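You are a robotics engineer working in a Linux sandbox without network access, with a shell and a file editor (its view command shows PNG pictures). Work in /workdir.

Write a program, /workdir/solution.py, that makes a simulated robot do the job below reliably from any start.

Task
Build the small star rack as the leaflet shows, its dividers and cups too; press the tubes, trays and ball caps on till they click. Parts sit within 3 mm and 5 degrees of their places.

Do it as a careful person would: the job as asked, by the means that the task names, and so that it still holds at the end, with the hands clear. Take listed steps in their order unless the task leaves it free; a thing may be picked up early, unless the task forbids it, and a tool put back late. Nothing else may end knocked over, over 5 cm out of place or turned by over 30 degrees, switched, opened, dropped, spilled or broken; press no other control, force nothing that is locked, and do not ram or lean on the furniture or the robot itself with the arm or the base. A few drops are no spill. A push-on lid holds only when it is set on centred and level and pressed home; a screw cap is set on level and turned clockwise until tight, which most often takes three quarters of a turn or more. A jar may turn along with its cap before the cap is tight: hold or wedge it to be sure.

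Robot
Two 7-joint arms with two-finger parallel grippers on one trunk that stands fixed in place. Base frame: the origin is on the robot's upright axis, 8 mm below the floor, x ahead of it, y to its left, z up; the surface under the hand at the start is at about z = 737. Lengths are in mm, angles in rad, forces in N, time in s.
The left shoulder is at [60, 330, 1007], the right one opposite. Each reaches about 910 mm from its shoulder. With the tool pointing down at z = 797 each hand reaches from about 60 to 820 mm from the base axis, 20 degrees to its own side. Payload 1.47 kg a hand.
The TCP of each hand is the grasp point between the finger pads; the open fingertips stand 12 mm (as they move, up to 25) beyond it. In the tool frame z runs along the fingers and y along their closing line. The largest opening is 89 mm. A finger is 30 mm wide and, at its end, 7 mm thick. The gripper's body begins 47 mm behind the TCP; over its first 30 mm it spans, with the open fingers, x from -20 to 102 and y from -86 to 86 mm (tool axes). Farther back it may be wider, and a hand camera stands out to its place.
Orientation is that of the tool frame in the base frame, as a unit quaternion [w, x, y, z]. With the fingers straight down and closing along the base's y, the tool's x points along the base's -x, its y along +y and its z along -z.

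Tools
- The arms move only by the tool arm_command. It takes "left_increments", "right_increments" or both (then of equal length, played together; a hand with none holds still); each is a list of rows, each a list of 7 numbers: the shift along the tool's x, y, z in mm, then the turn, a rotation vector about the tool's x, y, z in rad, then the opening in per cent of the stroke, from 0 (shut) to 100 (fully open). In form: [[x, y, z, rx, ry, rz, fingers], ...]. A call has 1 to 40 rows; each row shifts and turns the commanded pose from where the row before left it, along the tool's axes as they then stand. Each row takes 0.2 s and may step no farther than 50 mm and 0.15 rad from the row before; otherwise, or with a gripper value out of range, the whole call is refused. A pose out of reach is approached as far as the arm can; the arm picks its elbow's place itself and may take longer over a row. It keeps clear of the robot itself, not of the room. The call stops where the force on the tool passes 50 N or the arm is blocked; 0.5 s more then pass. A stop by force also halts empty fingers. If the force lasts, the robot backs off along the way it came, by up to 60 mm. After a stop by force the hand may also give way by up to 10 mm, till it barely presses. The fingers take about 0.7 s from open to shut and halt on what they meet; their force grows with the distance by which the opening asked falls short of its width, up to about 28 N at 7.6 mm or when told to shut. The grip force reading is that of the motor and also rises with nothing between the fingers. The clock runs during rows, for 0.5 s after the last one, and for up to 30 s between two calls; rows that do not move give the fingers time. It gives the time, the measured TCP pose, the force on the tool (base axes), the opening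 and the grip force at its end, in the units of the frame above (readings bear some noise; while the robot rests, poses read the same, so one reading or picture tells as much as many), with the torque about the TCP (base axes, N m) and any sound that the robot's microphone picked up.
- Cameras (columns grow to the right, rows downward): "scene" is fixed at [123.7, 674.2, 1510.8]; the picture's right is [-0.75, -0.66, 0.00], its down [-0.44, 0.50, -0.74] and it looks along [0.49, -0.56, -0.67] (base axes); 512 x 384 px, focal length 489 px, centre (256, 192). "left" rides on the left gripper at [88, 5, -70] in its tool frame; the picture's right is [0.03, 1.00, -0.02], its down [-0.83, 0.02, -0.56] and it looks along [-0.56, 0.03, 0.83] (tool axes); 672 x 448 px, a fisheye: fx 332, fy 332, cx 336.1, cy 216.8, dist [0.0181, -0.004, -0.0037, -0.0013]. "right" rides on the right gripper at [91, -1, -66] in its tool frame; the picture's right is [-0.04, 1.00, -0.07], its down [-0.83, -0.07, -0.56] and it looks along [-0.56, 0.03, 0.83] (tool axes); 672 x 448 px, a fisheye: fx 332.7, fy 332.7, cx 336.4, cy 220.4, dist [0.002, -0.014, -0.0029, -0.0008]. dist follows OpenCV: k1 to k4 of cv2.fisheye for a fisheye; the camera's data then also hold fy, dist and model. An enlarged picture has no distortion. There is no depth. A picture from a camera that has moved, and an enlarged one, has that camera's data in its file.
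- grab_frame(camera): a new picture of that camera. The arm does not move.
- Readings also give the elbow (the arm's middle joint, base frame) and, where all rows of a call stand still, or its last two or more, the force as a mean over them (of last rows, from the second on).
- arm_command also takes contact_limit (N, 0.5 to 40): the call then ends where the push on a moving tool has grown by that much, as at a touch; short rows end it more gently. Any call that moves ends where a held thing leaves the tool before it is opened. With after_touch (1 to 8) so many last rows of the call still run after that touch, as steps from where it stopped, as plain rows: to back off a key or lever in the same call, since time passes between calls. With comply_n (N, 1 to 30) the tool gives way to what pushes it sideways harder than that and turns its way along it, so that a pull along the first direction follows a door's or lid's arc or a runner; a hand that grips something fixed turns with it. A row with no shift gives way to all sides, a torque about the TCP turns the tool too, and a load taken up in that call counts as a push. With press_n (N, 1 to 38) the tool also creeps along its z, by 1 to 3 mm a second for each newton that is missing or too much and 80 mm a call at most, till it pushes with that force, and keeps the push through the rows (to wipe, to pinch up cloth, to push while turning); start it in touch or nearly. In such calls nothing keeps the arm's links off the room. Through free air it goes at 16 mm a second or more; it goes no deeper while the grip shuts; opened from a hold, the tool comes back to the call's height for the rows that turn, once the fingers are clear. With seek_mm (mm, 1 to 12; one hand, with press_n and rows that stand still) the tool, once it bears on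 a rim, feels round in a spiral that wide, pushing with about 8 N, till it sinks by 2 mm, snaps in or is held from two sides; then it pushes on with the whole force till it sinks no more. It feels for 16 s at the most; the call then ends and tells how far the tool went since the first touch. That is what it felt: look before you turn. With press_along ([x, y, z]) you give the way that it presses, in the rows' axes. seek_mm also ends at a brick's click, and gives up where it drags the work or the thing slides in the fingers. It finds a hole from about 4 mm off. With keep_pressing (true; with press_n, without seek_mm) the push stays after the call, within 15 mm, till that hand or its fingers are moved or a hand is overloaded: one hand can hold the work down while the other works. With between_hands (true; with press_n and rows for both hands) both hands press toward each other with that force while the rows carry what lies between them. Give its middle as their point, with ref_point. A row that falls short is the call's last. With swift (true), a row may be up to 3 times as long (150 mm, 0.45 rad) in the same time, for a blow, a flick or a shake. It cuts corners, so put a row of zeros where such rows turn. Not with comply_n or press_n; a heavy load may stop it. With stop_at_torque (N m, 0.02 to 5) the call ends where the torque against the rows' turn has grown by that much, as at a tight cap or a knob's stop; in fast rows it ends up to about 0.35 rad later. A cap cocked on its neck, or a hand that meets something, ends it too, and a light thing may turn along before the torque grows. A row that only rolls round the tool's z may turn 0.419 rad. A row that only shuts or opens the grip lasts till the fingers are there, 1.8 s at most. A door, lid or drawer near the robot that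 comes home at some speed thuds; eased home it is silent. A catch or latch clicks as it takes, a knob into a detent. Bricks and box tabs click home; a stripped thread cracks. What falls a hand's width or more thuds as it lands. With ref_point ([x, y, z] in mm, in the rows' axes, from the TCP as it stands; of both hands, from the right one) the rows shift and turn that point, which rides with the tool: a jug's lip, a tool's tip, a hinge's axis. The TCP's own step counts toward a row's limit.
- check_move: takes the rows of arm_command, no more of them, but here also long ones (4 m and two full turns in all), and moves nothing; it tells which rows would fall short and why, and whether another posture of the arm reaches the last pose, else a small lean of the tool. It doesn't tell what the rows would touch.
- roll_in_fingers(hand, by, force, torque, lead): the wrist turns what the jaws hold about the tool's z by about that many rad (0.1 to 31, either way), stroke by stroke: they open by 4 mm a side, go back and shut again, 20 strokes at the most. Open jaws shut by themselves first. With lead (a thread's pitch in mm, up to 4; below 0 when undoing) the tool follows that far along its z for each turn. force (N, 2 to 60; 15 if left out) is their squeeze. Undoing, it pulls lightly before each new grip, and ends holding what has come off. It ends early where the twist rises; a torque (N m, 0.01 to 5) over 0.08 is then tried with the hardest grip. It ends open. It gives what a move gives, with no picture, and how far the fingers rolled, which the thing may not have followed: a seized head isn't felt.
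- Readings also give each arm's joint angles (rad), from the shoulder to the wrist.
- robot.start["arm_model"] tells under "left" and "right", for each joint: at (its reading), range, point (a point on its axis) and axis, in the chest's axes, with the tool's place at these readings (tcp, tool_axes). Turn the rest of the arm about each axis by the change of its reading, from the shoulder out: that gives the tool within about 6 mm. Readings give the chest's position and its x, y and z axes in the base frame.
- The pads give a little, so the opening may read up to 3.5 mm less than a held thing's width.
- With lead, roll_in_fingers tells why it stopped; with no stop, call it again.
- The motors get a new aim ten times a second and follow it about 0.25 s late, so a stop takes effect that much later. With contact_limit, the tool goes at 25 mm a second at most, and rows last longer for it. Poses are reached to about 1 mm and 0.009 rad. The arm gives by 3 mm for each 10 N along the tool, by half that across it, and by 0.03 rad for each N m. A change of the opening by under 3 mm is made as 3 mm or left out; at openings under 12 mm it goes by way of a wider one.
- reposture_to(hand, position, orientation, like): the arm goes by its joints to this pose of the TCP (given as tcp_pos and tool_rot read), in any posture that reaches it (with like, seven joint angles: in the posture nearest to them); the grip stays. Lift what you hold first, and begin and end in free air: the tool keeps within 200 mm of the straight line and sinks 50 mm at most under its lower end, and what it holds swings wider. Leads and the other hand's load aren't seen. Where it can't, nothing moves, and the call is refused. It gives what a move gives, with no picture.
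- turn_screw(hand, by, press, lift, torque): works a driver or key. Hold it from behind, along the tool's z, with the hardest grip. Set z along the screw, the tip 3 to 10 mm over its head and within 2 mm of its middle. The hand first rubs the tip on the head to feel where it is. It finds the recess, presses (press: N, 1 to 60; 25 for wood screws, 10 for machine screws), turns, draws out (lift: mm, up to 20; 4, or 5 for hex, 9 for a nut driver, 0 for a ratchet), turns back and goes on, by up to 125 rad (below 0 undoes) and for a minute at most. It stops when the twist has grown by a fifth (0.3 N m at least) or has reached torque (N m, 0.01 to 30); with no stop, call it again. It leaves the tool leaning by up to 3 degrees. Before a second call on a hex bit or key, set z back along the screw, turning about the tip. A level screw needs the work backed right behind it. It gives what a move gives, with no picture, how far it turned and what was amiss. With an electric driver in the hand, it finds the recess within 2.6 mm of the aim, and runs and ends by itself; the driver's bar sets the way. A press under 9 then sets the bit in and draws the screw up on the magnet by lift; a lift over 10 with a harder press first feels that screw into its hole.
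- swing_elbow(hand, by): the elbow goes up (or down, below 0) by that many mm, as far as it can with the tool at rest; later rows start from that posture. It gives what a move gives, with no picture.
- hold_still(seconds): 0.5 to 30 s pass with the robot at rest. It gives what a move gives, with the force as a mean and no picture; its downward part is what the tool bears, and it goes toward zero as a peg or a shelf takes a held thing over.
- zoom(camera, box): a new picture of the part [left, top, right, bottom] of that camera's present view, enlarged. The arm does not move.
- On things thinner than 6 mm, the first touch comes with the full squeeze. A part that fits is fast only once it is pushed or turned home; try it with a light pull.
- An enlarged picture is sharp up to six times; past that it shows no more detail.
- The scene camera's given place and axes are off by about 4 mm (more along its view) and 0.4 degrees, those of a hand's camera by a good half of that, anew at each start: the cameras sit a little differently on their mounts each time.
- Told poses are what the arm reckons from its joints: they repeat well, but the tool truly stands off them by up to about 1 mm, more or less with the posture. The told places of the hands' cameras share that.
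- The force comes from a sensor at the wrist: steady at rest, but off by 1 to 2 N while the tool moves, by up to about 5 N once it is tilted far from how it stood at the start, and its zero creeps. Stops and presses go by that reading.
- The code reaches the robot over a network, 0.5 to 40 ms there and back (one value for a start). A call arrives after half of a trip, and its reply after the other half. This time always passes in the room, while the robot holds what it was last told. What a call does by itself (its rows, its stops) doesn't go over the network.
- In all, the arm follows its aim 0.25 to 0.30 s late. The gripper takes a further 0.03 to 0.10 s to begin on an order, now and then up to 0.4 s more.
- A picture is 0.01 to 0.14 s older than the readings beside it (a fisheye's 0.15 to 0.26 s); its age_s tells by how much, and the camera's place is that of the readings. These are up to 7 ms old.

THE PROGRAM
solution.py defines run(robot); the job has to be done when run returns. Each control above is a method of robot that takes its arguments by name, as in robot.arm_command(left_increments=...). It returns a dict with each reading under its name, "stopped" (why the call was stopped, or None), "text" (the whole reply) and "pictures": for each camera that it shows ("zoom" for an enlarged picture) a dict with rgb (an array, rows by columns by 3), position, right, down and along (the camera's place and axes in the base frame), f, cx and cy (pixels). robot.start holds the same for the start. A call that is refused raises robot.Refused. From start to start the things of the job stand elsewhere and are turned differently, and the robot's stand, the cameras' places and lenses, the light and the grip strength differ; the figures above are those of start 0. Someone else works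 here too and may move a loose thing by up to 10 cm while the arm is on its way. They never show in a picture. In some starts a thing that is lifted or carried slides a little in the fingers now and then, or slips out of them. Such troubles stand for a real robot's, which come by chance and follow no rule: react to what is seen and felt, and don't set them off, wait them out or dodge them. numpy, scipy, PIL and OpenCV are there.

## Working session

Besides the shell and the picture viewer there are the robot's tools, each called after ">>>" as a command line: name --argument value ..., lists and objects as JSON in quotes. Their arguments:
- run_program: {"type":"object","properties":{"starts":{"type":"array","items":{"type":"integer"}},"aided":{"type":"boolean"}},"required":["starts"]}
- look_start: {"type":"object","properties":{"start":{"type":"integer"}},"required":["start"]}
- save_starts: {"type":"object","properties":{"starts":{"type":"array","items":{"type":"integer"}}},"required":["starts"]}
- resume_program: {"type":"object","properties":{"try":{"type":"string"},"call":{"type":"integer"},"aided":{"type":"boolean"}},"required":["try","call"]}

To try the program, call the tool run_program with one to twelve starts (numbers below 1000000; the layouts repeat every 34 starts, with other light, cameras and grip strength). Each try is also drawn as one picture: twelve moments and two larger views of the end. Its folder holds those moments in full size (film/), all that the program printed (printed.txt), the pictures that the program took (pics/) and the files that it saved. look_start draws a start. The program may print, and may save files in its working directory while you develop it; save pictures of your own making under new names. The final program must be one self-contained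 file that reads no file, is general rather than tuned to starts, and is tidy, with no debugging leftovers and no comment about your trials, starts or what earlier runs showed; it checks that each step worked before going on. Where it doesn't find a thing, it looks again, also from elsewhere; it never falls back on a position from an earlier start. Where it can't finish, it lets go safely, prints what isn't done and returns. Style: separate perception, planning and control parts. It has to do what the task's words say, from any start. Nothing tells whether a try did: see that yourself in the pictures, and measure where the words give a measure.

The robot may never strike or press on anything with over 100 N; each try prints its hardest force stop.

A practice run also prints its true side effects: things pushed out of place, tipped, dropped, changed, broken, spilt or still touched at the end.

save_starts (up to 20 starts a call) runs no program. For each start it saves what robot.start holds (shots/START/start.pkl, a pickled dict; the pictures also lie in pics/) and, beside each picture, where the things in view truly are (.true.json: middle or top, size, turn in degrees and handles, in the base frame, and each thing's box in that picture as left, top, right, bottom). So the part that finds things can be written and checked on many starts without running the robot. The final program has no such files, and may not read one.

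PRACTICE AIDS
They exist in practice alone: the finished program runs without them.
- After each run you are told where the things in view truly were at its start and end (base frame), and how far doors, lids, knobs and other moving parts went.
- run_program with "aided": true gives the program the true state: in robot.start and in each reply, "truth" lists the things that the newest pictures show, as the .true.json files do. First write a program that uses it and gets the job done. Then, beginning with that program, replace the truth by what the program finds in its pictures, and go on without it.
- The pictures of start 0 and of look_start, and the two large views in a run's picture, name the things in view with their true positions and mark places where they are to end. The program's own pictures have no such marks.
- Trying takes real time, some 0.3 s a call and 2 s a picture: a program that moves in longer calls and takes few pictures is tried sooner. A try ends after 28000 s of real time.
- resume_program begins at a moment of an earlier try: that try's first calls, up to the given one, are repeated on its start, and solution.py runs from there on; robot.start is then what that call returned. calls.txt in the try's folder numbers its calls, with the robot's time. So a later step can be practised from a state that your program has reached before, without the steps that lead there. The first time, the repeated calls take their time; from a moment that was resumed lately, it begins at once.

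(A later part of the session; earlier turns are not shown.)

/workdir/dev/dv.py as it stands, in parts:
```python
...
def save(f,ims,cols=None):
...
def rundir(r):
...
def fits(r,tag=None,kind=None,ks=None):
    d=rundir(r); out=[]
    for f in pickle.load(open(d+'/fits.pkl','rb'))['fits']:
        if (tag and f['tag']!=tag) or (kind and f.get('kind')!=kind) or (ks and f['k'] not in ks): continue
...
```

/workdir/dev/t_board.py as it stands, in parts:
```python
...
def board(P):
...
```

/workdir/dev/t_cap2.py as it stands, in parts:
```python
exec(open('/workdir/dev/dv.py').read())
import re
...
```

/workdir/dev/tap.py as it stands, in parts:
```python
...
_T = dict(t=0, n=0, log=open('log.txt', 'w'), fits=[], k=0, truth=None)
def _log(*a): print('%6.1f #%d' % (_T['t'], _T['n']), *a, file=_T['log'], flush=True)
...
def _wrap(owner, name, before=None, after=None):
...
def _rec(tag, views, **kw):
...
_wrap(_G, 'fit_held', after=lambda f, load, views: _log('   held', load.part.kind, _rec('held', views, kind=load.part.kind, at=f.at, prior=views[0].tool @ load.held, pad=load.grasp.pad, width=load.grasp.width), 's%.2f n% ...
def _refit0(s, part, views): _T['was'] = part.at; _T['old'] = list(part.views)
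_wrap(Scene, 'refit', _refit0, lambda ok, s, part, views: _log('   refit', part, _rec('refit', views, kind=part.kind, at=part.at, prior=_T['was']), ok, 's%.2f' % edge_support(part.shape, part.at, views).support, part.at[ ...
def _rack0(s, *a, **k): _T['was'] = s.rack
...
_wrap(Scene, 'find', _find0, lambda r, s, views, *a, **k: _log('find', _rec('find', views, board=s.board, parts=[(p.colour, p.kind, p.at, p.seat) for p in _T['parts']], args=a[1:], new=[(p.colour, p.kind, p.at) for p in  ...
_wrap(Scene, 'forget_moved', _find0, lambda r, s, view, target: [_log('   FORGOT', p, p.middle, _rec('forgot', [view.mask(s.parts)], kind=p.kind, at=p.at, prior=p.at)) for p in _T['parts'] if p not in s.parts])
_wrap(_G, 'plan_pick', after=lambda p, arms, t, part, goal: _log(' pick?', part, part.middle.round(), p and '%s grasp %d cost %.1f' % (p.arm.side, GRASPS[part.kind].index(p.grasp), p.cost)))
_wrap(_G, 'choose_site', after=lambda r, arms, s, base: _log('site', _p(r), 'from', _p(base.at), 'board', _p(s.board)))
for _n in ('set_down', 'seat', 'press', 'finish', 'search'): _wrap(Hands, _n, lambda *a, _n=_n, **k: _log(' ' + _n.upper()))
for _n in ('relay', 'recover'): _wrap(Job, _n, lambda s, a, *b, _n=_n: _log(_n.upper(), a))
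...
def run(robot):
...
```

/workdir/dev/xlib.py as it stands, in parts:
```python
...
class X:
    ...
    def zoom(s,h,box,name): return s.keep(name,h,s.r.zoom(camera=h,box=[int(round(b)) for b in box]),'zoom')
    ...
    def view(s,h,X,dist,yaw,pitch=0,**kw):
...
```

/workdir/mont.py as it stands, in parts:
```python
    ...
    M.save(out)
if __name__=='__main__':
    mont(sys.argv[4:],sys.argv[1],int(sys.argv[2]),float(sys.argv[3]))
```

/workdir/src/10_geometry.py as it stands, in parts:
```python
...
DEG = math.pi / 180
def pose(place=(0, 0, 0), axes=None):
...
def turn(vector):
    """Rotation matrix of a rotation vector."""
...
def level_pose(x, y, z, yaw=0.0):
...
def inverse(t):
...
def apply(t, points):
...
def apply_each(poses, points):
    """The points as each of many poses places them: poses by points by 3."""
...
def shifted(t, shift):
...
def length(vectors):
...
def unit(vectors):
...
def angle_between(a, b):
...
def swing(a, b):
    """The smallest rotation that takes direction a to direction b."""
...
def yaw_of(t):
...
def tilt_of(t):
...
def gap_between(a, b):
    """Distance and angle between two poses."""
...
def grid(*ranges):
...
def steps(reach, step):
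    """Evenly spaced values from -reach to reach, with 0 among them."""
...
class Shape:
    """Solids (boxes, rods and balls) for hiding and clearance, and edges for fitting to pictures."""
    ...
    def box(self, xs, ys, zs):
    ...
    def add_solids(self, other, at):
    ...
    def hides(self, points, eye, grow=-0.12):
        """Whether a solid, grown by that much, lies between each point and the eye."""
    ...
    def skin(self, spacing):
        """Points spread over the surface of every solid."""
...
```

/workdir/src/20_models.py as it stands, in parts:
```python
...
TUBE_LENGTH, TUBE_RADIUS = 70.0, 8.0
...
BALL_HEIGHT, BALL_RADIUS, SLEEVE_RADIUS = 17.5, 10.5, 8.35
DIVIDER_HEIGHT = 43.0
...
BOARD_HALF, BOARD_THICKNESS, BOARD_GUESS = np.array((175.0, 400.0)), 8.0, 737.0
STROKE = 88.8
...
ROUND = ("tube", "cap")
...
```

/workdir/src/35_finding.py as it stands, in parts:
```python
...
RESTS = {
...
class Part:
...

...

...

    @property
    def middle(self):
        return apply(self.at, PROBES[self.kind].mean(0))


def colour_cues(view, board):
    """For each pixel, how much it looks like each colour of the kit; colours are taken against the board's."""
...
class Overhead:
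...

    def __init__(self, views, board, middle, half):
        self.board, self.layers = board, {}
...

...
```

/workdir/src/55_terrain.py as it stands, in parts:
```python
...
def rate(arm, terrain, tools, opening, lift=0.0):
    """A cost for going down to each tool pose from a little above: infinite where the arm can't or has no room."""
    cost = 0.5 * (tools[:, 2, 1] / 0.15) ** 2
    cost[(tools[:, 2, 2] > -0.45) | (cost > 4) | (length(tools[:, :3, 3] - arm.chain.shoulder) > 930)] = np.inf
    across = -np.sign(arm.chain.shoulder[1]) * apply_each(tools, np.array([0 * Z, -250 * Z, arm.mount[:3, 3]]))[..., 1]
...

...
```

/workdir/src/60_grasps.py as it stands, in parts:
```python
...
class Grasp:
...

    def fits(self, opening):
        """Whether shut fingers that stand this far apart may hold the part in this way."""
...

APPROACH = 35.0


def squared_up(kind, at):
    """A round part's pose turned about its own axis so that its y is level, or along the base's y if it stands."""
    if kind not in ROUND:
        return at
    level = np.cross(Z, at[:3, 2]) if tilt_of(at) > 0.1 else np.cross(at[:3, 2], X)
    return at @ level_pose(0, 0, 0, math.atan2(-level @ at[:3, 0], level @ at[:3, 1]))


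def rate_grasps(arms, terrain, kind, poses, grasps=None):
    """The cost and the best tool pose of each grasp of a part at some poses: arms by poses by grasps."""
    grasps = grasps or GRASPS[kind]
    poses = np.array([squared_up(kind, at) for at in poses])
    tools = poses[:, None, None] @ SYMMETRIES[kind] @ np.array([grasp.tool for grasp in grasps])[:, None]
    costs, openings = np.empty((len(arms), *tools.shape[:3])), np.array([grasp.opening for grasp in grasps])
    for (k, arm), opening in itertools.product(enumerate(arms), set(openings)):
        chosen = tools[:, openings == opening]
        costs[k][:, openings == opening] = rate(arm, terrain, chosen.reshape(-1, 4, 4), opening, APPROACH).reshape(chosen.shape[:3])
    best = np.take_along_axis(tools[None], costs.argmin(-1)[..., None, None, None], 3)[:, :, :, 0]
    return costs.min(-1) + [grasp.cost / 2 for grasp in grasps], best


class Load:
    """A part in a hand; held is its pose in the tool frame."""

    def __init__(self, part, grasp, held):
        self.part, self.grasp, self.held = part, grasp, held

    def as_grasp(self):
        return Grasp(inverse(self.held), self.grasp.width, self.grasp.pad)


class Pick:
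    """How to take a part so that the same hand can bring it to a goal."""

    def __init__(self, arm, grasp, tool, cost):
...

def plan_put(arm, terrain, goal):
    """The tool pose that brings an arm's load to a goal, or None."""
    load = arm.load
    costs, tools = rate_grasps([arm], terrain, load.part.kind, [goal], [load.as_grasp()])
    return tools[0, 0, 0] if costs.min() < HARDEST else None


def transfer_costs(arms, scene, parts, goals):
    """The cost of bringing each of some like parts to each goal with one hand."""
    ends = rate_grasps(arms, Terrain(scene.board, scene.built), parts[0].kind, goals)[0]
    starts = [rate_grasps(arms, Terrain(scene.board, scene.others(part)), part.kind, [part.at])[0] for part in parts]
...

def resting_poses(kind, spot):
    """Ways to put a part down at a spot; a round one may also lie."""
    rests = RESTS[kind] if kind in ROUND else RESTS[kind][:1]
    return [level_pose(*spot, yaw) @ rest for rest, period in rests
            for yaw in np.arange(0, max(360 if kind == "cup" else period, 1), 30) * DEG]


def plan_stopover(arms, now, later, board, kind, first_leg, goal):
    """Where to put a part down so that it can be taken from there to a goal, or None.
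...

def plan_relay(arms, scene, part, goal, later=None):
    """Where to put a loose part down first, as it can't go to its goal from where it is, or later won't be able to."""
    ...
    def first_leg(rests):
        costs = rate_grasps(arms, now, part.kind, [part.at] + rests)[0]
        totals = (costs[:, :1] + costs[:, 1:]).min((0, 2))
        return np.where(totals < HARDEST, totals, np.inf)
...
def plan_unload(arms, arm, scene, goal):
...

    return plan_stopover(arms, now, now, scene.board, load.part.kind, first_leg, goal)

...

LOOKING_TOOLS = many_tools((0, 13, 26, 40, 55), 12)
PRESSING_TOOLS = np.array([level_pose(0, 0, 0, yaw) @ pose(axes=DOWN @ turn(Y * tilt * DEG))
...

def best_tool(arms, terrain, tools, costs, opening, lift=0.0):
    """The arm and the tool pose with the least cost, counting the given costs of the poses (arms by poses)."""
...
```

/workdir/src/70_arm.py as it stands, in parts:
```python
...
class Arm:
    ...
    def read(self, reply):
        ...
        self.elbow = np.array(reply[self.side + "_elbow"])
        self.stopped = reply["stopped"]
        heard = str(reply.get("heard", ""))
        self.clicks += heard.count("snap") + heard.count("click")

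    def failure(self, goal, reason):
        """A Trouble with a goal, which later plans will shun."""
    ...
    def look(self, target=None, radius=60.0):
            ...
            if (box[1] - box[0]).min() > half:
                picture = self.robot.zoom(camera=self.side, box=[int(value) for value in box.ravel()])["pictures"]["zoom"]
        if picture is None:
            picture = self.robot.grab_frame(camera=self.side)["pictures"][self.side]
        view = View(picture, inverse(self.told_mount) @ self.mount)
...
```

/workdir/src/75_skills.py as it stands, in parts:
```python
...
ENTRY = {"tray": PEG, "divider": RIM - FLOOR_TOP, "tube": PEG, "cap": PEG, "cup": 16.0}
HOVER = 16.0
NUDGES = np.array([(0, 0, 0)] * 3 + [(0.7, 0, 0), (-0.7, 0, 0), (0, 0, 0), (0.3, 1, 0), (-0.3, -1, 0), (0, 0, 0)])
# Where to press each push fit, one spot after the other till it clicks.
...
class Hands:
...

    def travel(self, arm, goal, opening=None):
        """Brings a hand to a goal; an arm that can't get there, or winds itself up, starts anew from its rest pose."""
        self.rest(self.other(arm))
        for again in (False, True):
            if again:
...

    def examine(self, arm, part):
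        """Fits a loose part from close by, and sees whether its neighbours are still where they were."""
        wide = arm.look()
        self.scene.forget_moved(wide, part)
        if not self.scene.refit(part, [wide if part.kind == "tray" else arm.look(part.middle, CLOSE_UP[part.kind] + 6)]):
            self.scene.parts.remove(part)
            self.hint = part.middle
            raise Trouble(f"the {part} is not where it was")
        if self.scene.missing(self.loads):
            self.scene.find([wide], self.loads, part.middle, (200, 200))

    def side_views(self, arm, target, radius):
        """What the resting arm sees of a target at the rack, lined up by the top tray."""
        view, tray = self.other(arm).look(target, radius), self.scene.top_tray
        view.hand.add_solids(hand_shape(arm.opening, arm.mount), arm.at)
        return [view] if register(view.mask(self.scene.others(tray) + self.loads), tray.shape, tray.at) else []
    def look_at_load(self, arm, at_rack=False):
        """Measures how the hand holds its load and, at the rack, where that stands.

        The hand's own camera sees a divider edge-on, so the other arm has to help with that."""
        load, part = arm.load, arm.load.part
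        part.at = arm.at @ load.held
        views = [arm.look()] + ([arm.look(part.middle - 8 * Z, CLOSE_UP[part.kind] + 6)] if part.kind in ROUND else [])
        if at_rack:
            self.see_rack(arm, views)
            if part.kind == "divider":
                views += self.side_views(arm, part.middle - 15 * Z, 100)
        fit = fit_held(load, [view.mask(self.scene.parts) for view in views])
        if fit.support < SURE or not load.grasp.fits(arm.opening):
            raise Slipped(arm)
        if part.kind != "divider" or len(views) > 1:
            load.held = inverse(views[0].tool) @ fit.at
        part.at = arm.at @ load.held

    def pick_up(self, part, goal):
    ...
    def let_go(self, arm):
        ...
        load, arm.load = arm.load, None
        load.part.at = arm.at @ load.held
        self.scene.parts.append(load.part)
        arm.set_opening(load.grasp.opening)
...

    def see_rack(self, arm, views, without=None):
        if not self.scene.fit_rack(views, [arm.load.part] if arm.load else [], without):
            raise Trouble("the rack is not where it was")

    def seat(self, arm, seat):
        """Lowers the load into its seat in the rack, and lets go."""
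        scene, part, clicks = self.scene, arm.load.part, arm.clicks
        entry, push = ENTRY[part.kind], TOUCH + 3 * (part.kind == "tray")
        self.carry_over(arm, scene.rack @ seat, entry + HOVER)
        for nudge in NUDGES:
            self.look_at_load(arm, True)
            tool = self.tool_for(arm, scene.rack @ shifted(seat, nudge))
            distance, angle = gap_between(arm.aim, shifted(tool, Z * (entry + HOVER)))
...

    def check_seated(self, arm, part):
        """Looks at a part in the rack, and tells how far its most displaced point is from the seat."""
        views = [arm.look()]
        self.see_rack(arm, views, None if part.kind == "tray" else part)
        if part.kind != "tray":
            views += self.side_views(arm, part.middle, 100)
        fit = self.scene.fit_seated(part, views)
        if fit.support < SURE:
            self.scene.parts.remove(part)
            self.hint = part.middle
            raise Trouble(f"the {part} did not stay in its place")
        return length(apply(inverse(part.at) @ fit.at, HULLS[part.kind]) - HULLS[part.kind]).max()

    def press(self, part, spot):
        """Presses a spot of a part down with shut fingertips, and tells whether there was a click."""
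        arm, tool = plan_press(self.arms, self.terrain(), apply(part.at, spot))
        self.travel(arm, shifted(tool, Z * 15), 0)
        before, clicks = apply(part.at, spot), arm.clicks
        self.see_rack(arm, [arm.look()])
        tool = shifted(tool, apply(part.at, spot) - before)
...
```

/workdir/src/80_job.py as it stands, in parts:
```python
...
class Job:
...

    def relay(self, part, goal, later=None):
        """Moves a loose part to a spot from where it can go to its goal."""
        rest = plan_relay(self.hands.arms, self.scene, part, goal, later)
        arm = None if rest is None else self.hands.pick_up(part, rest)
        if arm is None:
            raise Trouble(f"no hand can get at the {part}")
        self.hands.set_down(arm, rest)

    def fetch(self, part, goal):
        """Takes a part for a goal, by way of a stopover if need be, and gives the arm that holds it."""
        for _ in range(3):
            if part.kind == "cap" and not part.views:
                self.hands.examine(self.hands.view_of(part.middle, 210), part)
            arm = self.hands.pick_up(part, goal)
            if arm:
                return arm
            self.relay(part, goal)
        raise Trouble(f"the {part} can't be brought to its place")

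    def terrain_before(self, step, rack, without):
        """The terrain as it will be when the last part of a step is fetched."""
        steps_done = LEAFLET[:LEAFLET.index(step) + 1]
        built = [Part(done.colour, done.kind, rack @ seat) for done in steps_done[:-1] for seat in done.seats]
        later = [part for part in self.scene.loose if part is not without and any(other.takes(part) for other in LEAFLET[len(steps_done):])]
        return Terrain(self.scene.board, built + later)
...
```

```bash
cd /workdir && cat > tmp/e.py <<'E'
import sys; sys.path.insert(0,'dev'); from ed import *
sub(60,'''APPROACH = 35.0
''','''APPROACH = 35.0


def across_cap(angle):
    """The line from a cap's ball to the rim of its sleeve along which pads meet it at an angle (degrees)."""
    closing = turn(X * -angle * DEG) @ Y
    ends = np.array([BALL - BALL_RADIUS * closing, SLEEVE_RADIUS * Y * (angle < 90)])
    return ends.mean(0), closing, (ends[1] - ends[0]) @ closing


# Where a part that lies awkwardly may be pinched to move it: a point, the closing line and the width.
SHOULDER = 30
ROUGH_LINES = {
    "tray": [((88, y, 38), X, 3) for y in (-34, 0, 34)] + [((x, 60, 38), Y, 3) for x in (-62, -20, 20, 62)],
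    "divider": [((0, 42, 15), Z, SHOULDER), ((0, 0, 21.5), Z, DIVIDER_HEIGHT), ((0, 0, 33), X, 3.1), ((0, 46, 17), X, 3.1)],
    "tube": [((0, 0, z), Y, 16) for z in (10, 22, 35)] + [((0, 0, 35), Z, TUBE_LENGTH)],
    "cap": [(BALL, Y, 21)] + [across_cap(angle) for angle in (30, 50, 70, 90)],
    "cup": [((x, 0, z), Y, 56) for x in (-7, 7) for z in (13, 32)] + [((0, y, 13), X, 38) for y in (-14, 14)]
    + [((-3.6, y, 36), X, 45.3) for y in (-12, 12)] + [((0, y, 22.75), Z, 45.5) for y in (-20, 20)],
}


@functools.lru_cache(maxsize=None)
def rough_grasps(kind):
    """Pinches along a kind's rough lines from all sides from which both pads touch the part, and nothing else does."""
    grasps, shape = [], SHAPES[kind]
    for point, closing, width in ROUGH_LINES[kind]:
        tip, fingers = fingertip(width), finger_shape(width + 2).skin(3.0)
        pads = [grid(steps(12, 2), [side * width / 2], tip - np.arange(2, 36, 2)) for side in (-1, 1)]
        places = [(0, 11, 3.0), (0, 6.5, 3.5), (-9, 6, 4.5), (9, 6, 4.5)] + [(0, 0.8, 5.0)] * (kind == "divider" and width > 6)
        for way, angle, (x, depth, cost) in itertools.product((1, -1), range(0, 360, 15), places):
            axes, pad = swing(Y, way * closing) @ turn(Y * angle * DEG), np.array((x, 0, tip - depth))
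            tool = pose(point - axes @ pad, axes)
            if shape.distance(apply(tool, fingers)).min() > 0 and all(shape.distance(apply(tool, face)).min() < 0.7 for face in pads):
                grasps.append(Grasp(tool, width, pad, cost))
    return grasps
''')
sub(60,'''class Load:''','''def open_grasps(arms, terrain, part):
    """The usual grasps, and the best of the rough ones for a part as it lies."""
    grasps = rough_grasps(part.kind)
    costs = rate_grasps(arms, terrain, part.kind, [part.at], grasps)[0].min((0, 1))
    return GRASPS[part.kind] + [grasps[k] for k in np.argsort(costs)[:10 if part.kind in ROUND else 150] if costs[k] < HARDEST]


class Load:''')
put(60,'Load','''
class Load:
    """A part in a hand; held is its pose in the tool frame, origin where it was taken from."""

    def __init__(self, part, grasp, held, origin):
        self.part, self.grasp, self.held, self.origin = part, grasp, held, origin

    def as_grasp(self):
        return Grasp(inverse(self.held), self.grasp.width, self.grasp.pad)
''')
put(60,'plan_pick','''
def plan_pick(arms, terrain, part, goal, grasps):
    """The best Pick with one of some grasps, or None; the terrain is without the part, and there may be no goal."""
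    costs, tools = rate_grasps(arms, terrain, part.kind, [part.at] + [goal] * (goal is not None), grasps)
    totals = costs.sum(1) + [[0.0 if arm.busy else 0.3] for arm in arms]
    k, g = np.unravel_index(totals.argmin(), totals.shape)
    return Pick(arms[k], grasps[g], tools[k, 0, g], totals[k, g]) if totals[k, g] < HARDEST else None
''')
put(60,'plan_put','''
def plan_put(arm, terrain, goal):
    """The tool pose that brings an arm's load to a goal, or nearly down to it, or None."""
    load = arm.load
    for short in (0, 3, 7):
        costs, tools = rate_grasps([arm], terrain, load.part.kind, [shifted(goal, Z * short)], [load.as_grasp()])
        if costs.min() < 2 * HARDEST:
            return shifted(tools[0, 0, 0], -Z * short)
    return None
''')
put(60,'resting_poses','''
def resting_poses(kind, spot):
    """Ways to put a part down at a spot."""
    return [level_pose(*spot, yaw) @ rest for rest, period in RESTS[kind]
            for yaw in np.arange(0, max(360 if kind == "cup" else period, 1), 30) * DEG]
''')
put(60,'plan_stopover','''
def plan_stopover(arms, now, later, board, kind, first_leg, goal, also=()):
    """Where to put a part down so that it can be taken from there to a goal, or None.

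    now and later are the terrains of the two legs; first_leg rates resting poses; also holds more such poses."""
    both = Terrain(board, [])
    both.fine = np.maximum(now.fine, later.fine)
    rests = [rest for spot in free_spots(both, board, kind) for rest in resting_poses(kind, spot)] + list(also)
    if not rests:
        return None
    costs = rate_grasps(arms, later, kind, [goal] + rests)[0]
    second = (costs[:, :1] + costs[:, 1:]).min((0, 2))
    totals = first_leg(rests) + np.minimum(second, HARDEST + 4) + [0.5 * (tilt_of(rest) > 0.5) for rest in rests]
    return rests[totals.argmin()] if np.isfinite(totals.min()) else None
''')
sub(60,"def plan_relay(arms, scene, part, goal, later=None):","def plan_relay(arms, scene, part, grasps, goal, later=None):")
sub(60,"[part.at] + rests)[0]\n        totals","[part.at] + rests, grasps)[0]\n        totals")
sub(60,"load.part.kind, first_leg, goal)","load.part.kind, first_leg, goal, [load.origin])")
sub(60,'''def best_tool(''','''def rate_in_air(arm, terrain, tools):
    """A cost for holding a hand at each pose in mid-air, and for coming there along the fingers."""
    cost = np.where(tools[:, 2, 2] > 0.05, np.inf, 0)
    cost[terrain.rise_in_transit(apply_each(tools, hand_shape(SHOULDER, arm.mount).skin(25.0)), 48) > 0] = np.inf
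    for failed in arm.failures:
        cost += 4 * (np.sum(tools[:, :3, :3] * failed[:3, :3], (1, 2)) > 2.85)
    for back in (0, STAND_OFF):
        open_ = np.flatnonzero(np.isfinite(cost))
        if len(open_):
            strain, links, _ = arm.chain.strain(tools[open_] @ pose(-Z * back))
            cost[open_] += np.where(terrain.rise(links, ARM_RADIUS + 28) + ARM_RADIUS + 28 > 0, np.inf, strain / 2)
    return cost


def plan_hand_over(giver, taker, terrain, goal):
    """The giver's pose, and the Pick by which the other hand takes its load for a goal; each comes from its own side."""
    load, side = giver.load, np.sign(giver.chain.shoulder[1])
    kind, hand = load.part.kind, hand_shape(load.grasp.opening, giver.mount)
    tools = MEETING_TOOLS[side * MEETING_TOOLS[:, 1, 2] < -0.3]
    spots = grid((380, 470, 560), (-170, 0, 170), terrain.top + np.array((170, 280, 390)))
    tools = np.concatenate([shifted(tools, spot) for spot in spots])
    costs = rate_in_air(giver, terrain, tools) + (tools[:, 2, 3] - terrain.top) / 200
    tools, costs = tools[np.argsort(costs)[:500]], np.sort(costs)[:500]
    best = (None, Pick(taker, None, None, np.inf))
    for grasp, end in zip(GRASPS[kind], rate_grasps([taker], terrain, kind, [goal])[0][0, 0]):
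        fingers, body = hand_points(taker, round(grasp.opening))
        for offset in load.held @ SYMMETRIES[kind] @ grasp.tool:
            room = hand.distance(apply(offset, body)).min()
            if end < HARDEST and room > 15 and hand.distance(apply(offset, fingers)).min() > 3:
                apart = side * ((tools @ offset)[:, 1, 2] - tools[:, 1, 2])
                totals = costs + end + rate_in_air(taker, terrain, tools @ offset) + 60 / room + 5 * (1.5 - apart)
                k = totals.argmin()
                if totals[k] < best[1].cost:
                    best = (tools[k], Pick(taker, grasp, tools[k] @ offset, totals[k]))
    if best[0] is None:
        raise Trouble(f"the {load.part} can't be handed over")
    return best


def best_tool(''')
sub(60,"LOOKING_TOOLS = many","MEETING_TOOLS, STAND_OFF = many_tools((30, 45, 60, 75), 12), 70.0\nLOOKING_TOOLS = many")
sub(55,'''    cost = 0.5 * (tools[:, 2, 1] / 0.15) ** 2
    cost[(tools[:, 2, 2] > -0.45) | (cost > 4) | (length''','''    slant = np.abs(tools[:, 2, 1])
    cost = np.minimum(22 * slant ** 2, 8 * slant)
    cost[(tools[:, 2, 2] > -0.45) | (slant > 0.75) | (length''')

# ---- skills
sub(75,'''    def travel(self, arm, goal, opening=None):
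        """Brings a hand to a goal; an arm that can't get there, or winds itself up, starts anew from its rest pose."""
        self.rest(self.other(arm))
''','''    def travel(self, arm, goal, opening=None, alone=True):
        """Brings a hand to a goal; an arm that can't get there, or winds itself up, starts anew from its rest pose."""
        if alone:
            self.rest(self.other(arm))
''')
put(75,'search','''
    def hidden_share(self, spot, way, parts):
        """How much of the ground round a spot some parts hide from a camera that looks along a way."""
        blockers = Shape()
        for part in parts:
            blockers.add_solids(part.shape, part.at)
        return blockers.hides(spot + grid(steps(24, 12), steps(24, 12), [0]), spot - 300 * way).mean()

    def study(self, colour, spot):
        """Looks at a spot from several sides for a missing part of a colour; gives that part, or None."""
        ways = [-Z] + [unit((math.cos(side), math.sin(side), -1.3)) for side in np.arange(8) * math.pi / 4]
        views = []
        for _ in range(4):
            def cost(way):
                overlap = sum(max(0.9 - angle_between(way, spot - view.eye), 0) for view in views)
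                return overlap + self.hidden_share(spot, way, self.scene.parts)

            ways.sort(key=cost)
            views.append(self.view_of(spot, 340 if (colour, "tray") in KIT else 240, ways.pop(0)).look())
        return self.scene.find_tumbled(views, self.loads, colour, spot)

    def search(self, found, views=(), most=12):
        """Looks, each time where least has been seen, till found() holds; tells whether it does."""
        scene, views, studied = self.scene, list(views), []
        for count in range(most):
            if found():
                break
            spot = scene.least_seen(views, self.hint)
            ways = [-Z] + [unit((math.cos(side), math.sin(side), -1.3)) for side in count + np.arange(6)]
            way = min(ways, key=lambda way: self.hidden_share(spot, way, scene.built))
            if scene.built and count == 2:
                spot, way = scene.top_tray.middle, -Z
            views.append(self.view_of(spot, 330 if count % 3 < 2 else 250, way).look())
            scene.find(views[-8:], self.loads, spot, (230, 280))
            for colour, place in scene.sightings(views[-1], self.loads):
                wanted = not found() and any(colour == other for other, _ in scene.missing(self.loads))
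                if wanted and len(studied) < 5 and all(length(place - other) > 45 for other in studied):
                    studied.append(place)
                    self.study(colour, place)
        return found()
''')
put(75,'examine','''
    def examine(self, arm, part):
        """Fits a loose part from close by, and sees whether its neighbours are still where they were."""
        scene, wide = self.scene, arm.look()
        scene.forget_moved(wide, part)
        if not scene.refit(part, wide if part.kind == "tray" else arm.look(part.middle, CLOSE_UP[part.kind] + 6)):
            scene.parts.remove(part)
            self.hint = part.middle
            for colour, place in scene.sightings(wide, self.loads):
                if colour == part.colour and length((place - part.middle)[:2]) < CLOSE_UP[part.kind] and self.study(colour, place):
                    break
            raise Trouble(f"the {part} does not lie as it seemed to")
        if scene.missing(self.loads):
            scene.find([wide], self.loads, part.middle, (200, 200))
''')
sub(75,'''"""Measures how the hand holds its load and, at the rack, where that stands.
''','''"""Measures how the hand holds its load and, at the rack, where that stands; tells whether the load was seen.
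''')
sub(75,'''        load, part = arm.load, arm.load.part
''','''        load, part = arm.load, arm.load.part
        if arm.opening < 0.35 * min(load.grasp.width, 3):
            raise Slipped(arm)
''')
sub(75,'''        if fit.support < SURE or not load.grasp.fits(arm.opening):
            raise Slipped(arm)
        if part.kind != "divider" or len(views) > 1:
            load.held = inverse(views[0].tool) @ fit.at
        part.at = arm.at @ load.held
''','''        edge_on = part.kind == "divider" and load.grasp.width < SHOULDER and len(views) < 2
        if fit.support > SURE and not edge_on:
            load.held = inverse(views[0].tool) @ fit.at
        part.at = arm.at @ load.held
        return fit.support > SURE
''')
put(75,'pick_up','''
    def grip(self, pick, part, origin):
        """Shuts the fingers on a part."""
        arm = pick.arm
        arm.set_opening(0)
        arm.load = Load(part, pick.grasp, inverse(pick.tool) @ part.at, origin)
        if not pick.grasp.fits(arm.opening):
            slipped = Slipped(arm)
            arm.failures.append(pick.tool)
            arm.set_opening(min(max(pick.grasp.opening, arm.opening + 4), STROKE))
            raise slipped

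    def pick_up(self, part, goal, grasps=None):
        """Takes a loose part so that it can go to a goal, and gives the arm; None if no arm can do that."""
        arm = None
        for _ in range(4):
            terrain = self.terrain(part)
            pick = plan_pick(self.arms, terrain, part, goal, grasps or GRASPS[part.kind])
            if pick is None:
                return None
            fingers = apply(pick.tool, hand_points(pick.arm, round(pick.grasp.opening))[0])
            over = shifted(pick.tool, Z * max(APPROACH, terrain.top + TUBE_LENGTH + 12 - fingers[:, 2].min()))
            distance, angle = gap_between(pick.arm.aim, over)
            if pick.arm is arm and distance < 14 and angle < 0.3:
                break
            arm = pick.arm
            self.travel(arm, over, pick.grasp.opening)
            self.examine(arm, part)
        arm = pick.arm
        self.travel(arm, over, pick.grasp.opening)
        self.hint, part.examined, part.studied = part.middle, False, False
        way = [pick.tool @ pose(-Z * 20)] * bool(abs(pick.tool[2, 1]) > 0.15) + [pick.tool]
        if any(arm.feel(tool, TOUCH + 1) > 3.5 for tool in way):
            raise arm.failure(pick.tool, f"met something on its way to the {part}")
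        if pick.grasp.by_the_tips and not arm.stopped:
            arm.feel(shifted(pick.tool, -Z * 5), TOUCH - 1, 1.5)
        self.scene.parts.remove(part)
        self.grip(pick, part, part.at)
        self.lift_clear(arm)
        self.look_at_load(arm)
        return arm

    def hand_over(self, giver, goal):
        """Has the other hand take a load in such a way that it can go to a goal, and gives that arm."""
        taker, load = self.other(giver), giver.load
        tool, pick = plan_hand_over(giver, taker, self.terrain(), goal)
        self.rest(giver)
        self.travel(taker, pick.tool @ pose(-Z * STAND_OFF), pick.grasp.opening + 6)
        self.travel(giver, tool @ pose(-Z * STAND_OFF), alone=False)
        giver.move(tool)
        before = tool @ load.held
        self.look_at_load(giver)
        pick.tool = load.part.at @ inverse(before) @ pick.tool
        try:
            taker.move(pick.tool @ pose(-Z * APPROACH))
            if taker.feel(pick.tool, TOUCH) > 3.5:
                raise taker.failure(pick.tool, f"met something on its way to the {load.part}")
            self.grip(pick, load.part, load.origin)
            giver.load = None
            giver.set_opening(load.grasp.opening)
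        finally:
            for arm in (giver, taker):
                if not arm.load:
                    arm.move(arm.aim @ pose(-Z * STAND_OFF))
        self.rest(giver)
        return taker
''')
sub(60,'''    def fits(self, opening):''','''    @property
    def by_the_tips(self):
        """Whether the part is so flat that the fingertips have to rest on the floor beside it."""
        return fingertip(self.width) - self.pad[2] < 3

    def fits(self, opening):''')
put(75,'see_rack','''
    def see_rack(self, arm, views, without=None):
        """Fits the rack in some views; if it is not there, looks for it."""
        if not self.scene.fit_rack(views, self.loads, without):
            for way in (-Z, (0, 0.6, -1), (0, -0.6, -1)):
                if self.scene.find_rack(self.view_of(self.scene.top_tray.middle, 280, way).look()):
                    break
            raise Trouble("the rack is not where it was")
'''.replace('self, arm, views','self, views'))
sub(75,"self.see_rack(arm, views)\n","self.see_rack(views)\n"); sub(75,"self.see_rack(arm, [arm.look()])","self.see_rack([arm.look()])")
sub(75,'''            self.look_at_load(arm, True)
''','''            if not self.look_at_load(arm, True):
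                raise Trouble(f"the {part} is askew in the hand")
''')
put(75,'check_seated','''
    def check_seated(self, arm, part):
        """Looks whether a part sits at its seat; if in doubt, from more sides. One that does not is loose again."""
        scene, views = self.scene, [arm.look()]
        self.see_rack(views, None if part.kind == "tray" else part)
        if part.kind != "tray":
            views += self.side_views(arm, part.middle, 100)
        fit = scene.fit_seated(part, views)
        if fit.support > 0.55 and offset_between(part.kind, part.at, fit.at) < SEATED:
            return
        scene.parts.remove(part)
        self.hint = part.middle
        found = self.study(part.colour, part.middle)
        if not found or found.kind != part.kind or offset_between(part.kind, part.at, found.at) > SEATED:
            raise Trouble(f"the {part} did not stay in its place")
        scene.parts[scene.parts.index(found)] = part
''')
sub(75,"HOVER = 16.0\n","HOVER, SEATED = 16.0, 4.5\n")
sub(70,'''        self.stopped = reply["stopped"]
        heard =''','''        self.stopped = reply["stopped"]
        self.listen(reply)

    def listen(self, reply):
        heard =''')
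sub(70,'''heard.count("click")
''','''heard.count("click")
        return reply
''')
sub(70,'''picture = self.robot.zoom(camera=self.side, box=[int(value) for value in box.ravel()])["pictures"]["zoom"]''','''picture = self.listen(self.robot.zoom(camera=self.side, box=[int(value) for value in box.ravel()]))["pictures"]["zoom"]''')
sub(70,'''self.robot.grab_frame(camera=self.side)["pictures"]''','''self.listen(self.robot.grab_frame(camera=self.side))["pictures"]''')

# ---- job
put(80,'relay','''
    def relay(self, part, goal, later=None):
        """Moves a loose part to a spot from where it can go to its goal."""
        hands = self.hands
        grasps = open_grasps(hands.arms, hands.terrain(part), part)
        rest = plan_relay(hands.arms, self.scene, part, grasps, goal, later)
        arm = None if rest is None else hands.pick_up(part, rest, grasps)
        if arm is None:
            raise Trouble(f"no hand can get at the {part}")
        hands.set_down(arm, rest)
''')
put(80,'fetch','''
    def fetch(self, part, goal):
        """Takes a part for a goal, by way of the other hand or of stopovers if need be, and gives the arm that holds it."""
        hands = self.hands
        for _ in range(4):
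            if tilt_of(part.at) > 0.5 and not part.examined:
                hands.examine(hands.view_of(part.middle, 210), part)
            arm = hands.pick_up(part, goal)
            if arm is None and part.kind == "divider":
                giver = hands.pick_up(part, None, [grasp for grasp in rough_grasps("divider") if grasp.leaves_tab_free])
                arm = giver and hands.hand_over(giver, goal)
            if arm:
                return arm
            self.relay(part, goal)
        raise Trouble(f"the {part} can't be brought to its place")
'''.replace('''[grasp for grasp in rough_grasps("divider") if grasp.leaves_tab_free]''','shoulder_grasps()'))
sub(60,'''def open_grasps(''','''def shoulder_grasps():
    """Pinches of a fallen divider by its edges that leave its tab free for the other hand."""
    return [grasp for grasp in rough_grasps("divider") if grasp.width == SHOULDER and abs(grasp.tool[0, 2]) > 0.8 and not grasp.pad[0]]


def open_grasps(''')
sub('dev/tap.py',"; _T['old'] = list(part.views)","")
sub('dev/tap.py',"_rec('refit', views,","_rec('refit', [views],")
sub('dev/tap.py',"edge_support(part.shape, part.at, views).support","(edge_support(part.shape, part.at, [views]).support if ok else _T['sup'])")
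sub('dev/tap.py',"lambda p, arms, t, part, goal: _log(' pick?', part, part.middle.round(), p and '%s grasp %d cost %.1f' % (p.arm.side, GRASPS[part.kind].index(p.grasp), p.cost))","lambda p, arms, t, part, goal, gs: _log(' pick?', part, part.middle.round(), p and '%s grasp %d w%.0f lean %.0f slant %.2f cost %.1f' % (p.arm.side, gs.index(p.grasp), p.grasp.width, angle_between(p.tool[:3, 2], -Z) / DEG, p.tool[2, 1], p.cost))")
sub('dev/tap.py',"'finish', 'search')","'finish', 'search', 'hand_over', 'study')")
sub('dev/tap.py',"_wrap(Scene, 'forget_moved'","""_wrap(Scene, 'find_tumbled', _find0, lambda p, s, views, held, colour, spot: _log('tumbled', _rec('tumbled', views, board=s.board, parts=[(q.colour, q.kind, q.at, q.seat) for q in _T['parts']], args=(colour, spot), new=[(p.colour, p.kind, p.at)] if p else []), colour, spot, p and '%s %s t%d s%.2f' % (p, p.middle.round(), tilt_of(p.at) / DEG, edge_support(p.shape, p.at, views).support)))
_wrap(Scene, 'forget_moved'""")
E
python tmp/e.py && ./mk && cat > dev/mock.py <<'E'
"""offline logic/planner test: true poses instead of perception, IK instead of the robot. usage: mock.py [-d droprate] [-s seed] [-v] RUN:START..."""
exec(open('/workdir/dev/dv.py').read())
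import traceback,builtins
A=sys.argv[1:]; opt=lambda k,d: (A.pop(A.index(k)+1),A.remove(k))[0] if k in A else d
RATE=float(opt('-d',0)); SEED=int(opt('-s',0)); V='-v' in A; A=[a for a in A if a!='-v']; W={}
def out(s): W['out'].append(s); V and builtins.print(s)
def print(s): out('<%s>'%s.replace('Step ','').replace('the ',''))
class Rob:
    class Refused(Exception): pass
def _init(s,robot,side):
    m=W['S']['arms'][side=='right']; s.robot,s.side,s.chain,s.load,s.busy,s.clicks,s.failures=robot,side,Chain(W['S']['model'],side),None,False,0,[]
    s.mount,s.told_mount,s.asked,s.opening,s.stopped,s.force=m[0],m[1],STROKE,STROKE,None,np.zeros(3); s.at=s.aim=s.rest; s.joints=s.chain.solve(s.at[None])[0][0]
def _command(s,poses,**o):
    g=np.array([gap_between(a,b) for a,b in zip([s.aim]+poses,poses)]); assert g[:,0].max()<50 and g[:,1].max()<.15,g.max(0); assert 0<=s.asked<=STROKE
    W['t']+=.2*len(poses)+.5; s.at=s.aim=poses[-1]; s.joints=s.chain.solve(s.at[None])[0][0]; s.stopped=None
    if s.asked or not s.load: s.opening=s.asked
    if s.load and len(poses)>8 and not o and W['r'].random()<RATE: s.opening=0; s.at=s.aim=poses[W['r'].integers(len(poses))]; s.joints=s.chain.solve(s.at[None])[0][0]; p=s.load.part; e=Slipped(s); drop(p,e.where); raise e
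    return True
def drop(p,where):
    sc=W['job'].scene; r=W['r']; t=Terrain(sc.board,sc.parts); rests=[x for x,_ in RESTS[p.kind]]+([pose(Z*45.5,turn(X*math.pi))] if p.kind=='cup' else [])
    for k in range(3000):
        xy=where[:2]+r.normal(0,25+k/10,2); fl=[h for h,c in sc.floors(xy,p.kind!='tray') if c]
        if not fl: continue
        at=level_pose(*xy,max(fl),r.random()*7)@rests[r.integers(len(rests)>1,len(rests))]
        if t.rise(apply(at,HULLS[p.kind]),1)<.6 and on_bare_table(apply(inverse(sc.board),at[:3,3])): W['lost'].append(Part(p.colour,p.kind,at)); out('DROP%s'%apply(inverse(sc.rack if sc.built else sc.board),W['lost'][-1].middle).round().astype(int)); return
def _feel(s,goal,force,step=5.):
    s.command(s.line_to(goal,step),contact_limit=force); s.stopped='touch' if step==2. else None; return 1.*(step==2.)
def _bear(s,*a): s.clicks+=1
class FV:
    def __init__(s,a): s.tool=a.at; s.eye=(a.at@a.mount)[:3,3]; s.hand=Shape()
    def mask(s,p): return s
def _can(s,poses): return s.chain.solve(np.array(poses))[1].max()<3
Arm.__init__,Arm.command,Arm.feel,Arm.bear_down,Arm.look,Arm.can_follow=_init,_command,_feel,_bear,lambda s,*a:FV(s),_can
def _find(s,*a): s.parts+=W['lost']; W['lost']=[]
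def _refit(s,p,v): p.examined=True; return True
Scene.find,Scene.refit,Scene.forget_moved,Scene.fit_rack,Scene.fit_seated,Scene.sightings,Scene.least_seen=_find,_refit,lambda *a:0,lambda *a:True,lambda s,p,v:Fit(p.at,1),lambda *a:[],lambda s,v,h:np.r_[h[:2],s.board[2,3]+12]
register=lambda *a:True; fit_held=lambda load,views:Fit(views[0].tool@load.held,1)
_grip=Hands.grip
def _g(s,pick,part,origin):
    f=pick.grasp.fits; pick.grasp.fits=lambda o:True; _grip(s,pick,part,origin); pick.grasp.fits=f; pick.arm.opening=pick.grasp.width
    if pick.cost>9 or pick.grasp not in GRASPS[part.kind] or V: out('%s%s%.0f%s'%(part.kind[:3],pick.arm.side[0].upper(),pick.cost,'' if pick.grasp in GRASPS[part.kind] else 'w%d'%pick.grasp.width))
Hands.grip=_g
def _survey(s):
    s.scene.board=W['S']['board']; s.scene.parts+=[Part(*p[:3]) for p in W['S']['parts']]
    for p in s.scene.parts: p.at=s.scene.come_to_rest(p.kind,p.at)
Hands.survey=_survey
_relay=Job.relay; Job.relay=lambda s,p,*a:(out('R'+p.kind[:3]),_relay(s,p,*a))[1]
_ho=Hands.hand_over; Hands.hand_over=lambda s,*a:(out('H'),_ho(s,*a))[1]
def mock(r):
    W.update(S=list(pickle.load(open(rundir(r)+'/fits.pkl','rb'))['states'].values())[0],out=[],t=0,lost=[],r=np.random.default_rng([SEED,int(r.split(':')[1])])); t0=time.time()
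    j0=Job.__init__; Job.__init__=lambda s,rb:(j0(s,rb),W.update(job=s))[0]
    try: run(Rob())
    except Exception: out(' | '.join(l.strip() for l in traceback.format_exc().splitlines()[-5:]))
    Job.__init__=j0; o=W['out']; o=[x for k,x in enumerate(o) if x not in o[max(k-2,0):k] or x[0]!='<']
    builtins.print(r,'%.0fs'%(time.time()-t0),' '.join(o).replace('<The rack is built.>','OK')[:int(os.environ.get('L',420))],flush=True)
if __name__=='__main__':
    for r in A: mock(r)
E
cat > mock <<'E'
#!/bin/bash
# mock [opts] : all saved layouts on two cores
cd /workdir; export OMP_NUM_THREADS=1 OPENBLAS_NUM_THREADS=1
python dev/mock.py "$@" 16:0 16:1 17:3 17:5 17:7 17:9 17:11 17:13 & python dev/mock.py "$@" 16:2 16:4 17:6 17:8 17:10 17:12 17:14 17:15; wait
E
chmod +x mock; ./mock
```

```text
16:0 35s OK
16:2 227s Rcap Rcap Rcap Rcap Rcap Rcap Rcap <9: white cap can't be brought to its place.> Rcap Rcap Rcap Rcap <9: white cap can't be brought to its place.> Rcap Rcap Rcap Rcap <9: white cap can't be brought to its place.> Rcap Rcap Rcap Rcap <9: white cap can't be brought to its place.> Rcap Rcap Rcap Rcap <9: white cap can't be brought to its place.> Rcap Rcap Rcap Rcap <9: white cap can't be brought to its place.> Rcap Rcap
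16:1 240s Rcap Rcap Rcap Rcap capL5w21 Rcap Rcap Rcap <9: white cap can't be brought to its place.> Rcap Rcap Rcap Rcap <9: white cap can't be brought to its place.> Rcap Rcap Rcap Rcap <9: white cap can't be brought to its place.> Rcap Rcap Rcap Rcap <9: white cap can't be brought to its place.> Rcap Rcap Rcap Rcap <9: white cap can't be brought to its place.> Rcap Rcap Rcap Rcap <9: white cap can't be brought to its place.> 
16:4 222s Rcap capR6w21 Rcap Rcap Rcap <9: white cap can't be brought to its place.> Rcap Rcap Rcap Rcap <9: white cap can't be brought to its place.> Rcap Rcap Rcap Rcap <9: white cap can't be brought to its place.> Rcap Rcap Rcap Rcap <9: white cap can't be brought to its place.> Rcap Rcap Rcap Rcap <9: white cap can't be brought to its place.> Rcap Rcap Rcap Rcap <9: white cap can't be brought to its place.> Rcap Rcap Rcap 
17:3 222s Rcap Rcap Rcap Rcap <9: white cap can't be brought to its place.> Rcap Rcap Rcap Rcap <9: white cap can't be brought to its place.> Rcap Rcap Rcap Rcap <9: white cap can't be brought to its place.> Rcap Rcap Rcap Rcap <9: white cap can't be brought to its place.> Rcap Rcap Rcap Rcap <9: white cap can't be brought to its place.> Rcap Rcap Rcap Rcap <9: white cap can't be brought to its place.> Rcap Rcap Rcap Rcap <9: 
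Still running in the background as job /tmp/bash_jobs.1000/3e49298f8bd6 (pid 2464).
```

```bash
cd /workdir && kill -- -$(cat /tmp/bash_jobs.1000/3e49298f8bd6/pid); cat > tmp/e.py <<'E'
import sys; sys.path.insert(0,'dev'); from ed import *
sub('dev/mock.py',"    s.command(s.line_to(goal,step),contact_limit=force);","    if force==2.5: goal=shifted(goal,Z*4)\n    s.command(s.line_to(goal,step),contact_limit=force);")
sub('dev/mock.py',"class Rob:","SPARE_TRIES=int(os.environ.get('SPARE',SPARE_TRIES))\nclass Rob:")
sub(75,"        load.part.at = arm.at @ load.held\n        self.scene.parts.append","        load.part.at = self.scene.come_to_rest(load.part.kind, arm.at @ load.held)\n        self.scene.parts.append")
E
python tmp/e.py; SPARE=2 L=250 ./mock
```

```text
16:0 36s OK
16:2 44s Rcap OK
16:1 58s Rcap Rcap capL5w21 Rcap OK
16:4 50s Rcap capR6w21 Rcap OK
17:6 43s Rcap OK
17:3 57s Rcap Rcap Rcap OK
17:8 43s Rcap capR4w21 OK
17:5 51s Rcap capR9 Rcap capR4w29 OK
17:10 52s Rcap capL6w29 Rcap capR5w21 OK
17:7 46s Rcap OK
17:12 37s OK
17:9 40s Rtra Rtub Rdiv Rcap capR4w29 Rcap <1: right arm has no way to where it should go.> <Stopped: right arm has no way to where it should go.> arm.follow(plan_route(arm, self.terrain(), arm.rest)) | ~~~~~~~~~~^^^^^^^^^^^^^^^^^^^^^^^^^^^^^^^ | File "/workd
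17:14 42s Rcap capR8w29 OK
17:11 60s Rcap capR5w29 Rcap capL4w29 Rcap capR6w28 OK
17:15 58s Rcap Rcap capR5w29 Rcap OK
17:13 48s Rcap Rcap capR6w29 OK
```

```bash
cd /workdir && cat > tmp/d.py <<'E'
import sys; sys.argv=['x']; __name__='m'
exec(open('/workdir/dev/mock.py').read())
P=builtins.print
_pr=plan_route
class Done(BaseException): pass
def plan_route(arm,terrain,goal,opening=None):
    try: return _pr(arm,terrain,goal,opening)
    except Trouble:
        sc=W['job'].scene; P(W['out'],'board',sc.board[:3,3],yaw_of(sc.board)/DEG)
        for T in (arm.aim,goal): P(T[:3,3],T[:3,2],spin_of(T)/DEG,arm.chain.strain(T[None])[::2])
        sp=arm.chain.winding(arm.aim, arm.joints[6]), arm.chain.winding(goal, arm.chain.solve(goal[None])[0][0, 6]); P(np.array(sp)/DEG)
        body=np.vstack([hand_shape(3,arm.mount).skin(16.)]+([apply(arm.load.held,HULLS[arm.load.part.kind])] if arm.load else []))
        path=arc_over(terrain,body,arm.aim,goal,sp,0*X,0); P(path[::12,:3,3].round()); P(arm.chain.strain(path[::12],6)[0]); raise Done
_cs=choose_site
def choose_site(*a): r=_cs(*a); P('site',r[:3,3],yaw_of(r)/DEG); return r
try: mock('17:9')
except Done: pass
E
OMP_NUM_THREADS=1 python tmp/d.py
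```

```text
site [444.62 114.73 741.41] 89.27191572277985
['Rtra', 'Rtub', 'Rdiv', 'Rcap', 'capR4w29', 'Rcap'] board [360.6   -4.22 741.41] -0.7280842772201416
[653.03 -50.46 878.24] [-0.16 -0.06 -0.99] -158.09046360526875 (array([2.22]), array([[0.44, 0.97, 0.  , 0.81, 0.01, 1.53, 0.05]]))
[445.66  26.7  873.67] [-0.17  0.   -0.98] 179.27191572022693 (array([0.01]), array([[0.7 , 0.38, 0.  , 1.8 , 0.13, 1.1 , 0.65]]))
[201.91 179.27]
[[ 653.  -50.  878.]
 [ 653.  -50.  962.]
 [ 623.  -39. 1013.]
 [ 559.  -15.  968.]
 [ 497.    8.  917.]]
[2.22  inf  inf 0.49 0.01]
```

```bash
cd /workdir && cat > dev/t_board2.py <<'E'
exec(open('/workdir/dev/dv.py').read())
ims=[]
for r in sys.argv[1:]:
    f=fits(r,ks=[1])[0]; views=f['views']; b=find_board(views); print(r,b.at[:3,3],'%.1f s%.2f'%(yaw_of(b.at)/DEG,b.support),'div x',np.mean([apply(inverse(b.at),p[2][:3,3])[:2] for p in f['new'] if p[1]=='divider'],0))
    xs, ys = np.arange(100, 940, 3.0), np.arange(-740, 740, 3.0); pts=grid(xs,ys,[BOARD_GUESS]).reshape(len(xs),len(ys),3); tot=0;w=1e-3
    for v in views:
        px=v.project(pts); t=trust(v,pts,px)[...,None]**3; tot=tot+t*sample(v.rgb.astype(np.float32),px); w=w+t
    im=(tot/w).astype(np.uint8)
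    for p in apply(b.at,BOARD.points): im[int((p[0]-100)/3),int((p[1]+740)/3)]=(0,255,255)
    ims.append(im[::-1,::-1])
save('a.png',ims[:2],2)
E
OMP_NUM_THREADS=1 python dev/t_board2.py 17:{9,3,5,6,7,8,10,11,12,13,14,15} 16:{0,1,2,4}
```

```text
17:9 [366.48  -5.21 728.21] -0.3 s0.41 div x [31.61  7.46]
17:3 [503.45  25.98 727.57] 2.0 s0.87 div x [-107.53    5.68]
17:5 [494.14  78.39 742.24] -2.0 s0.88 div x [-97.59 -20.97]
17:6 [539.06  44.21 732.8 ] -6.4 s0.95 div x [-119.58   -7.62]
17:7 [ 523.22 -159.53  741.45] -6.6 s0.80 div x [-117.77   -9.13]
17:8 [515.42 -76.44 736.  ] -6.9 s0.96 div x [-117.58    1.  ]
17:10 [485.11   5.02 741.32] -7.0 s0.87 div x [-120.97    7.59]
17:11 [532.66 -71.81 726.81] -1.9 s0.84 div x [-120.77  -15.68]
17:12 [485.09   5.75 738.43] 0.2 s0.90 div x [-107.38   -4.94]
17:13 [509.62  -8.62 731.71] 3.8 s0.96 div x [-109.85    3.87]
17:14 [452.51  32.89 731.69] 5.5 s0.84 div x [-118.96   -8.44]
17:15 [551.1   -6.02 742.31] 6.1 s0.91 div x [-124.68   -7.42]
16:0 [551.87 -23.76 744.4 ] 5.5 s0.96 div x [-107.28    7.97]
16:1 [457.94 131.84 728.56] 7.3 s0.81 div x [-117.04   -6.97]
16:2 [529.17 -10.77 738.01] -2.3 s0.82 div x [-108.68    5.04]
16:4 [ 421.47 -100.73  740.71] -4.7 s0.85 div x [-111.43   -2.31]
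```

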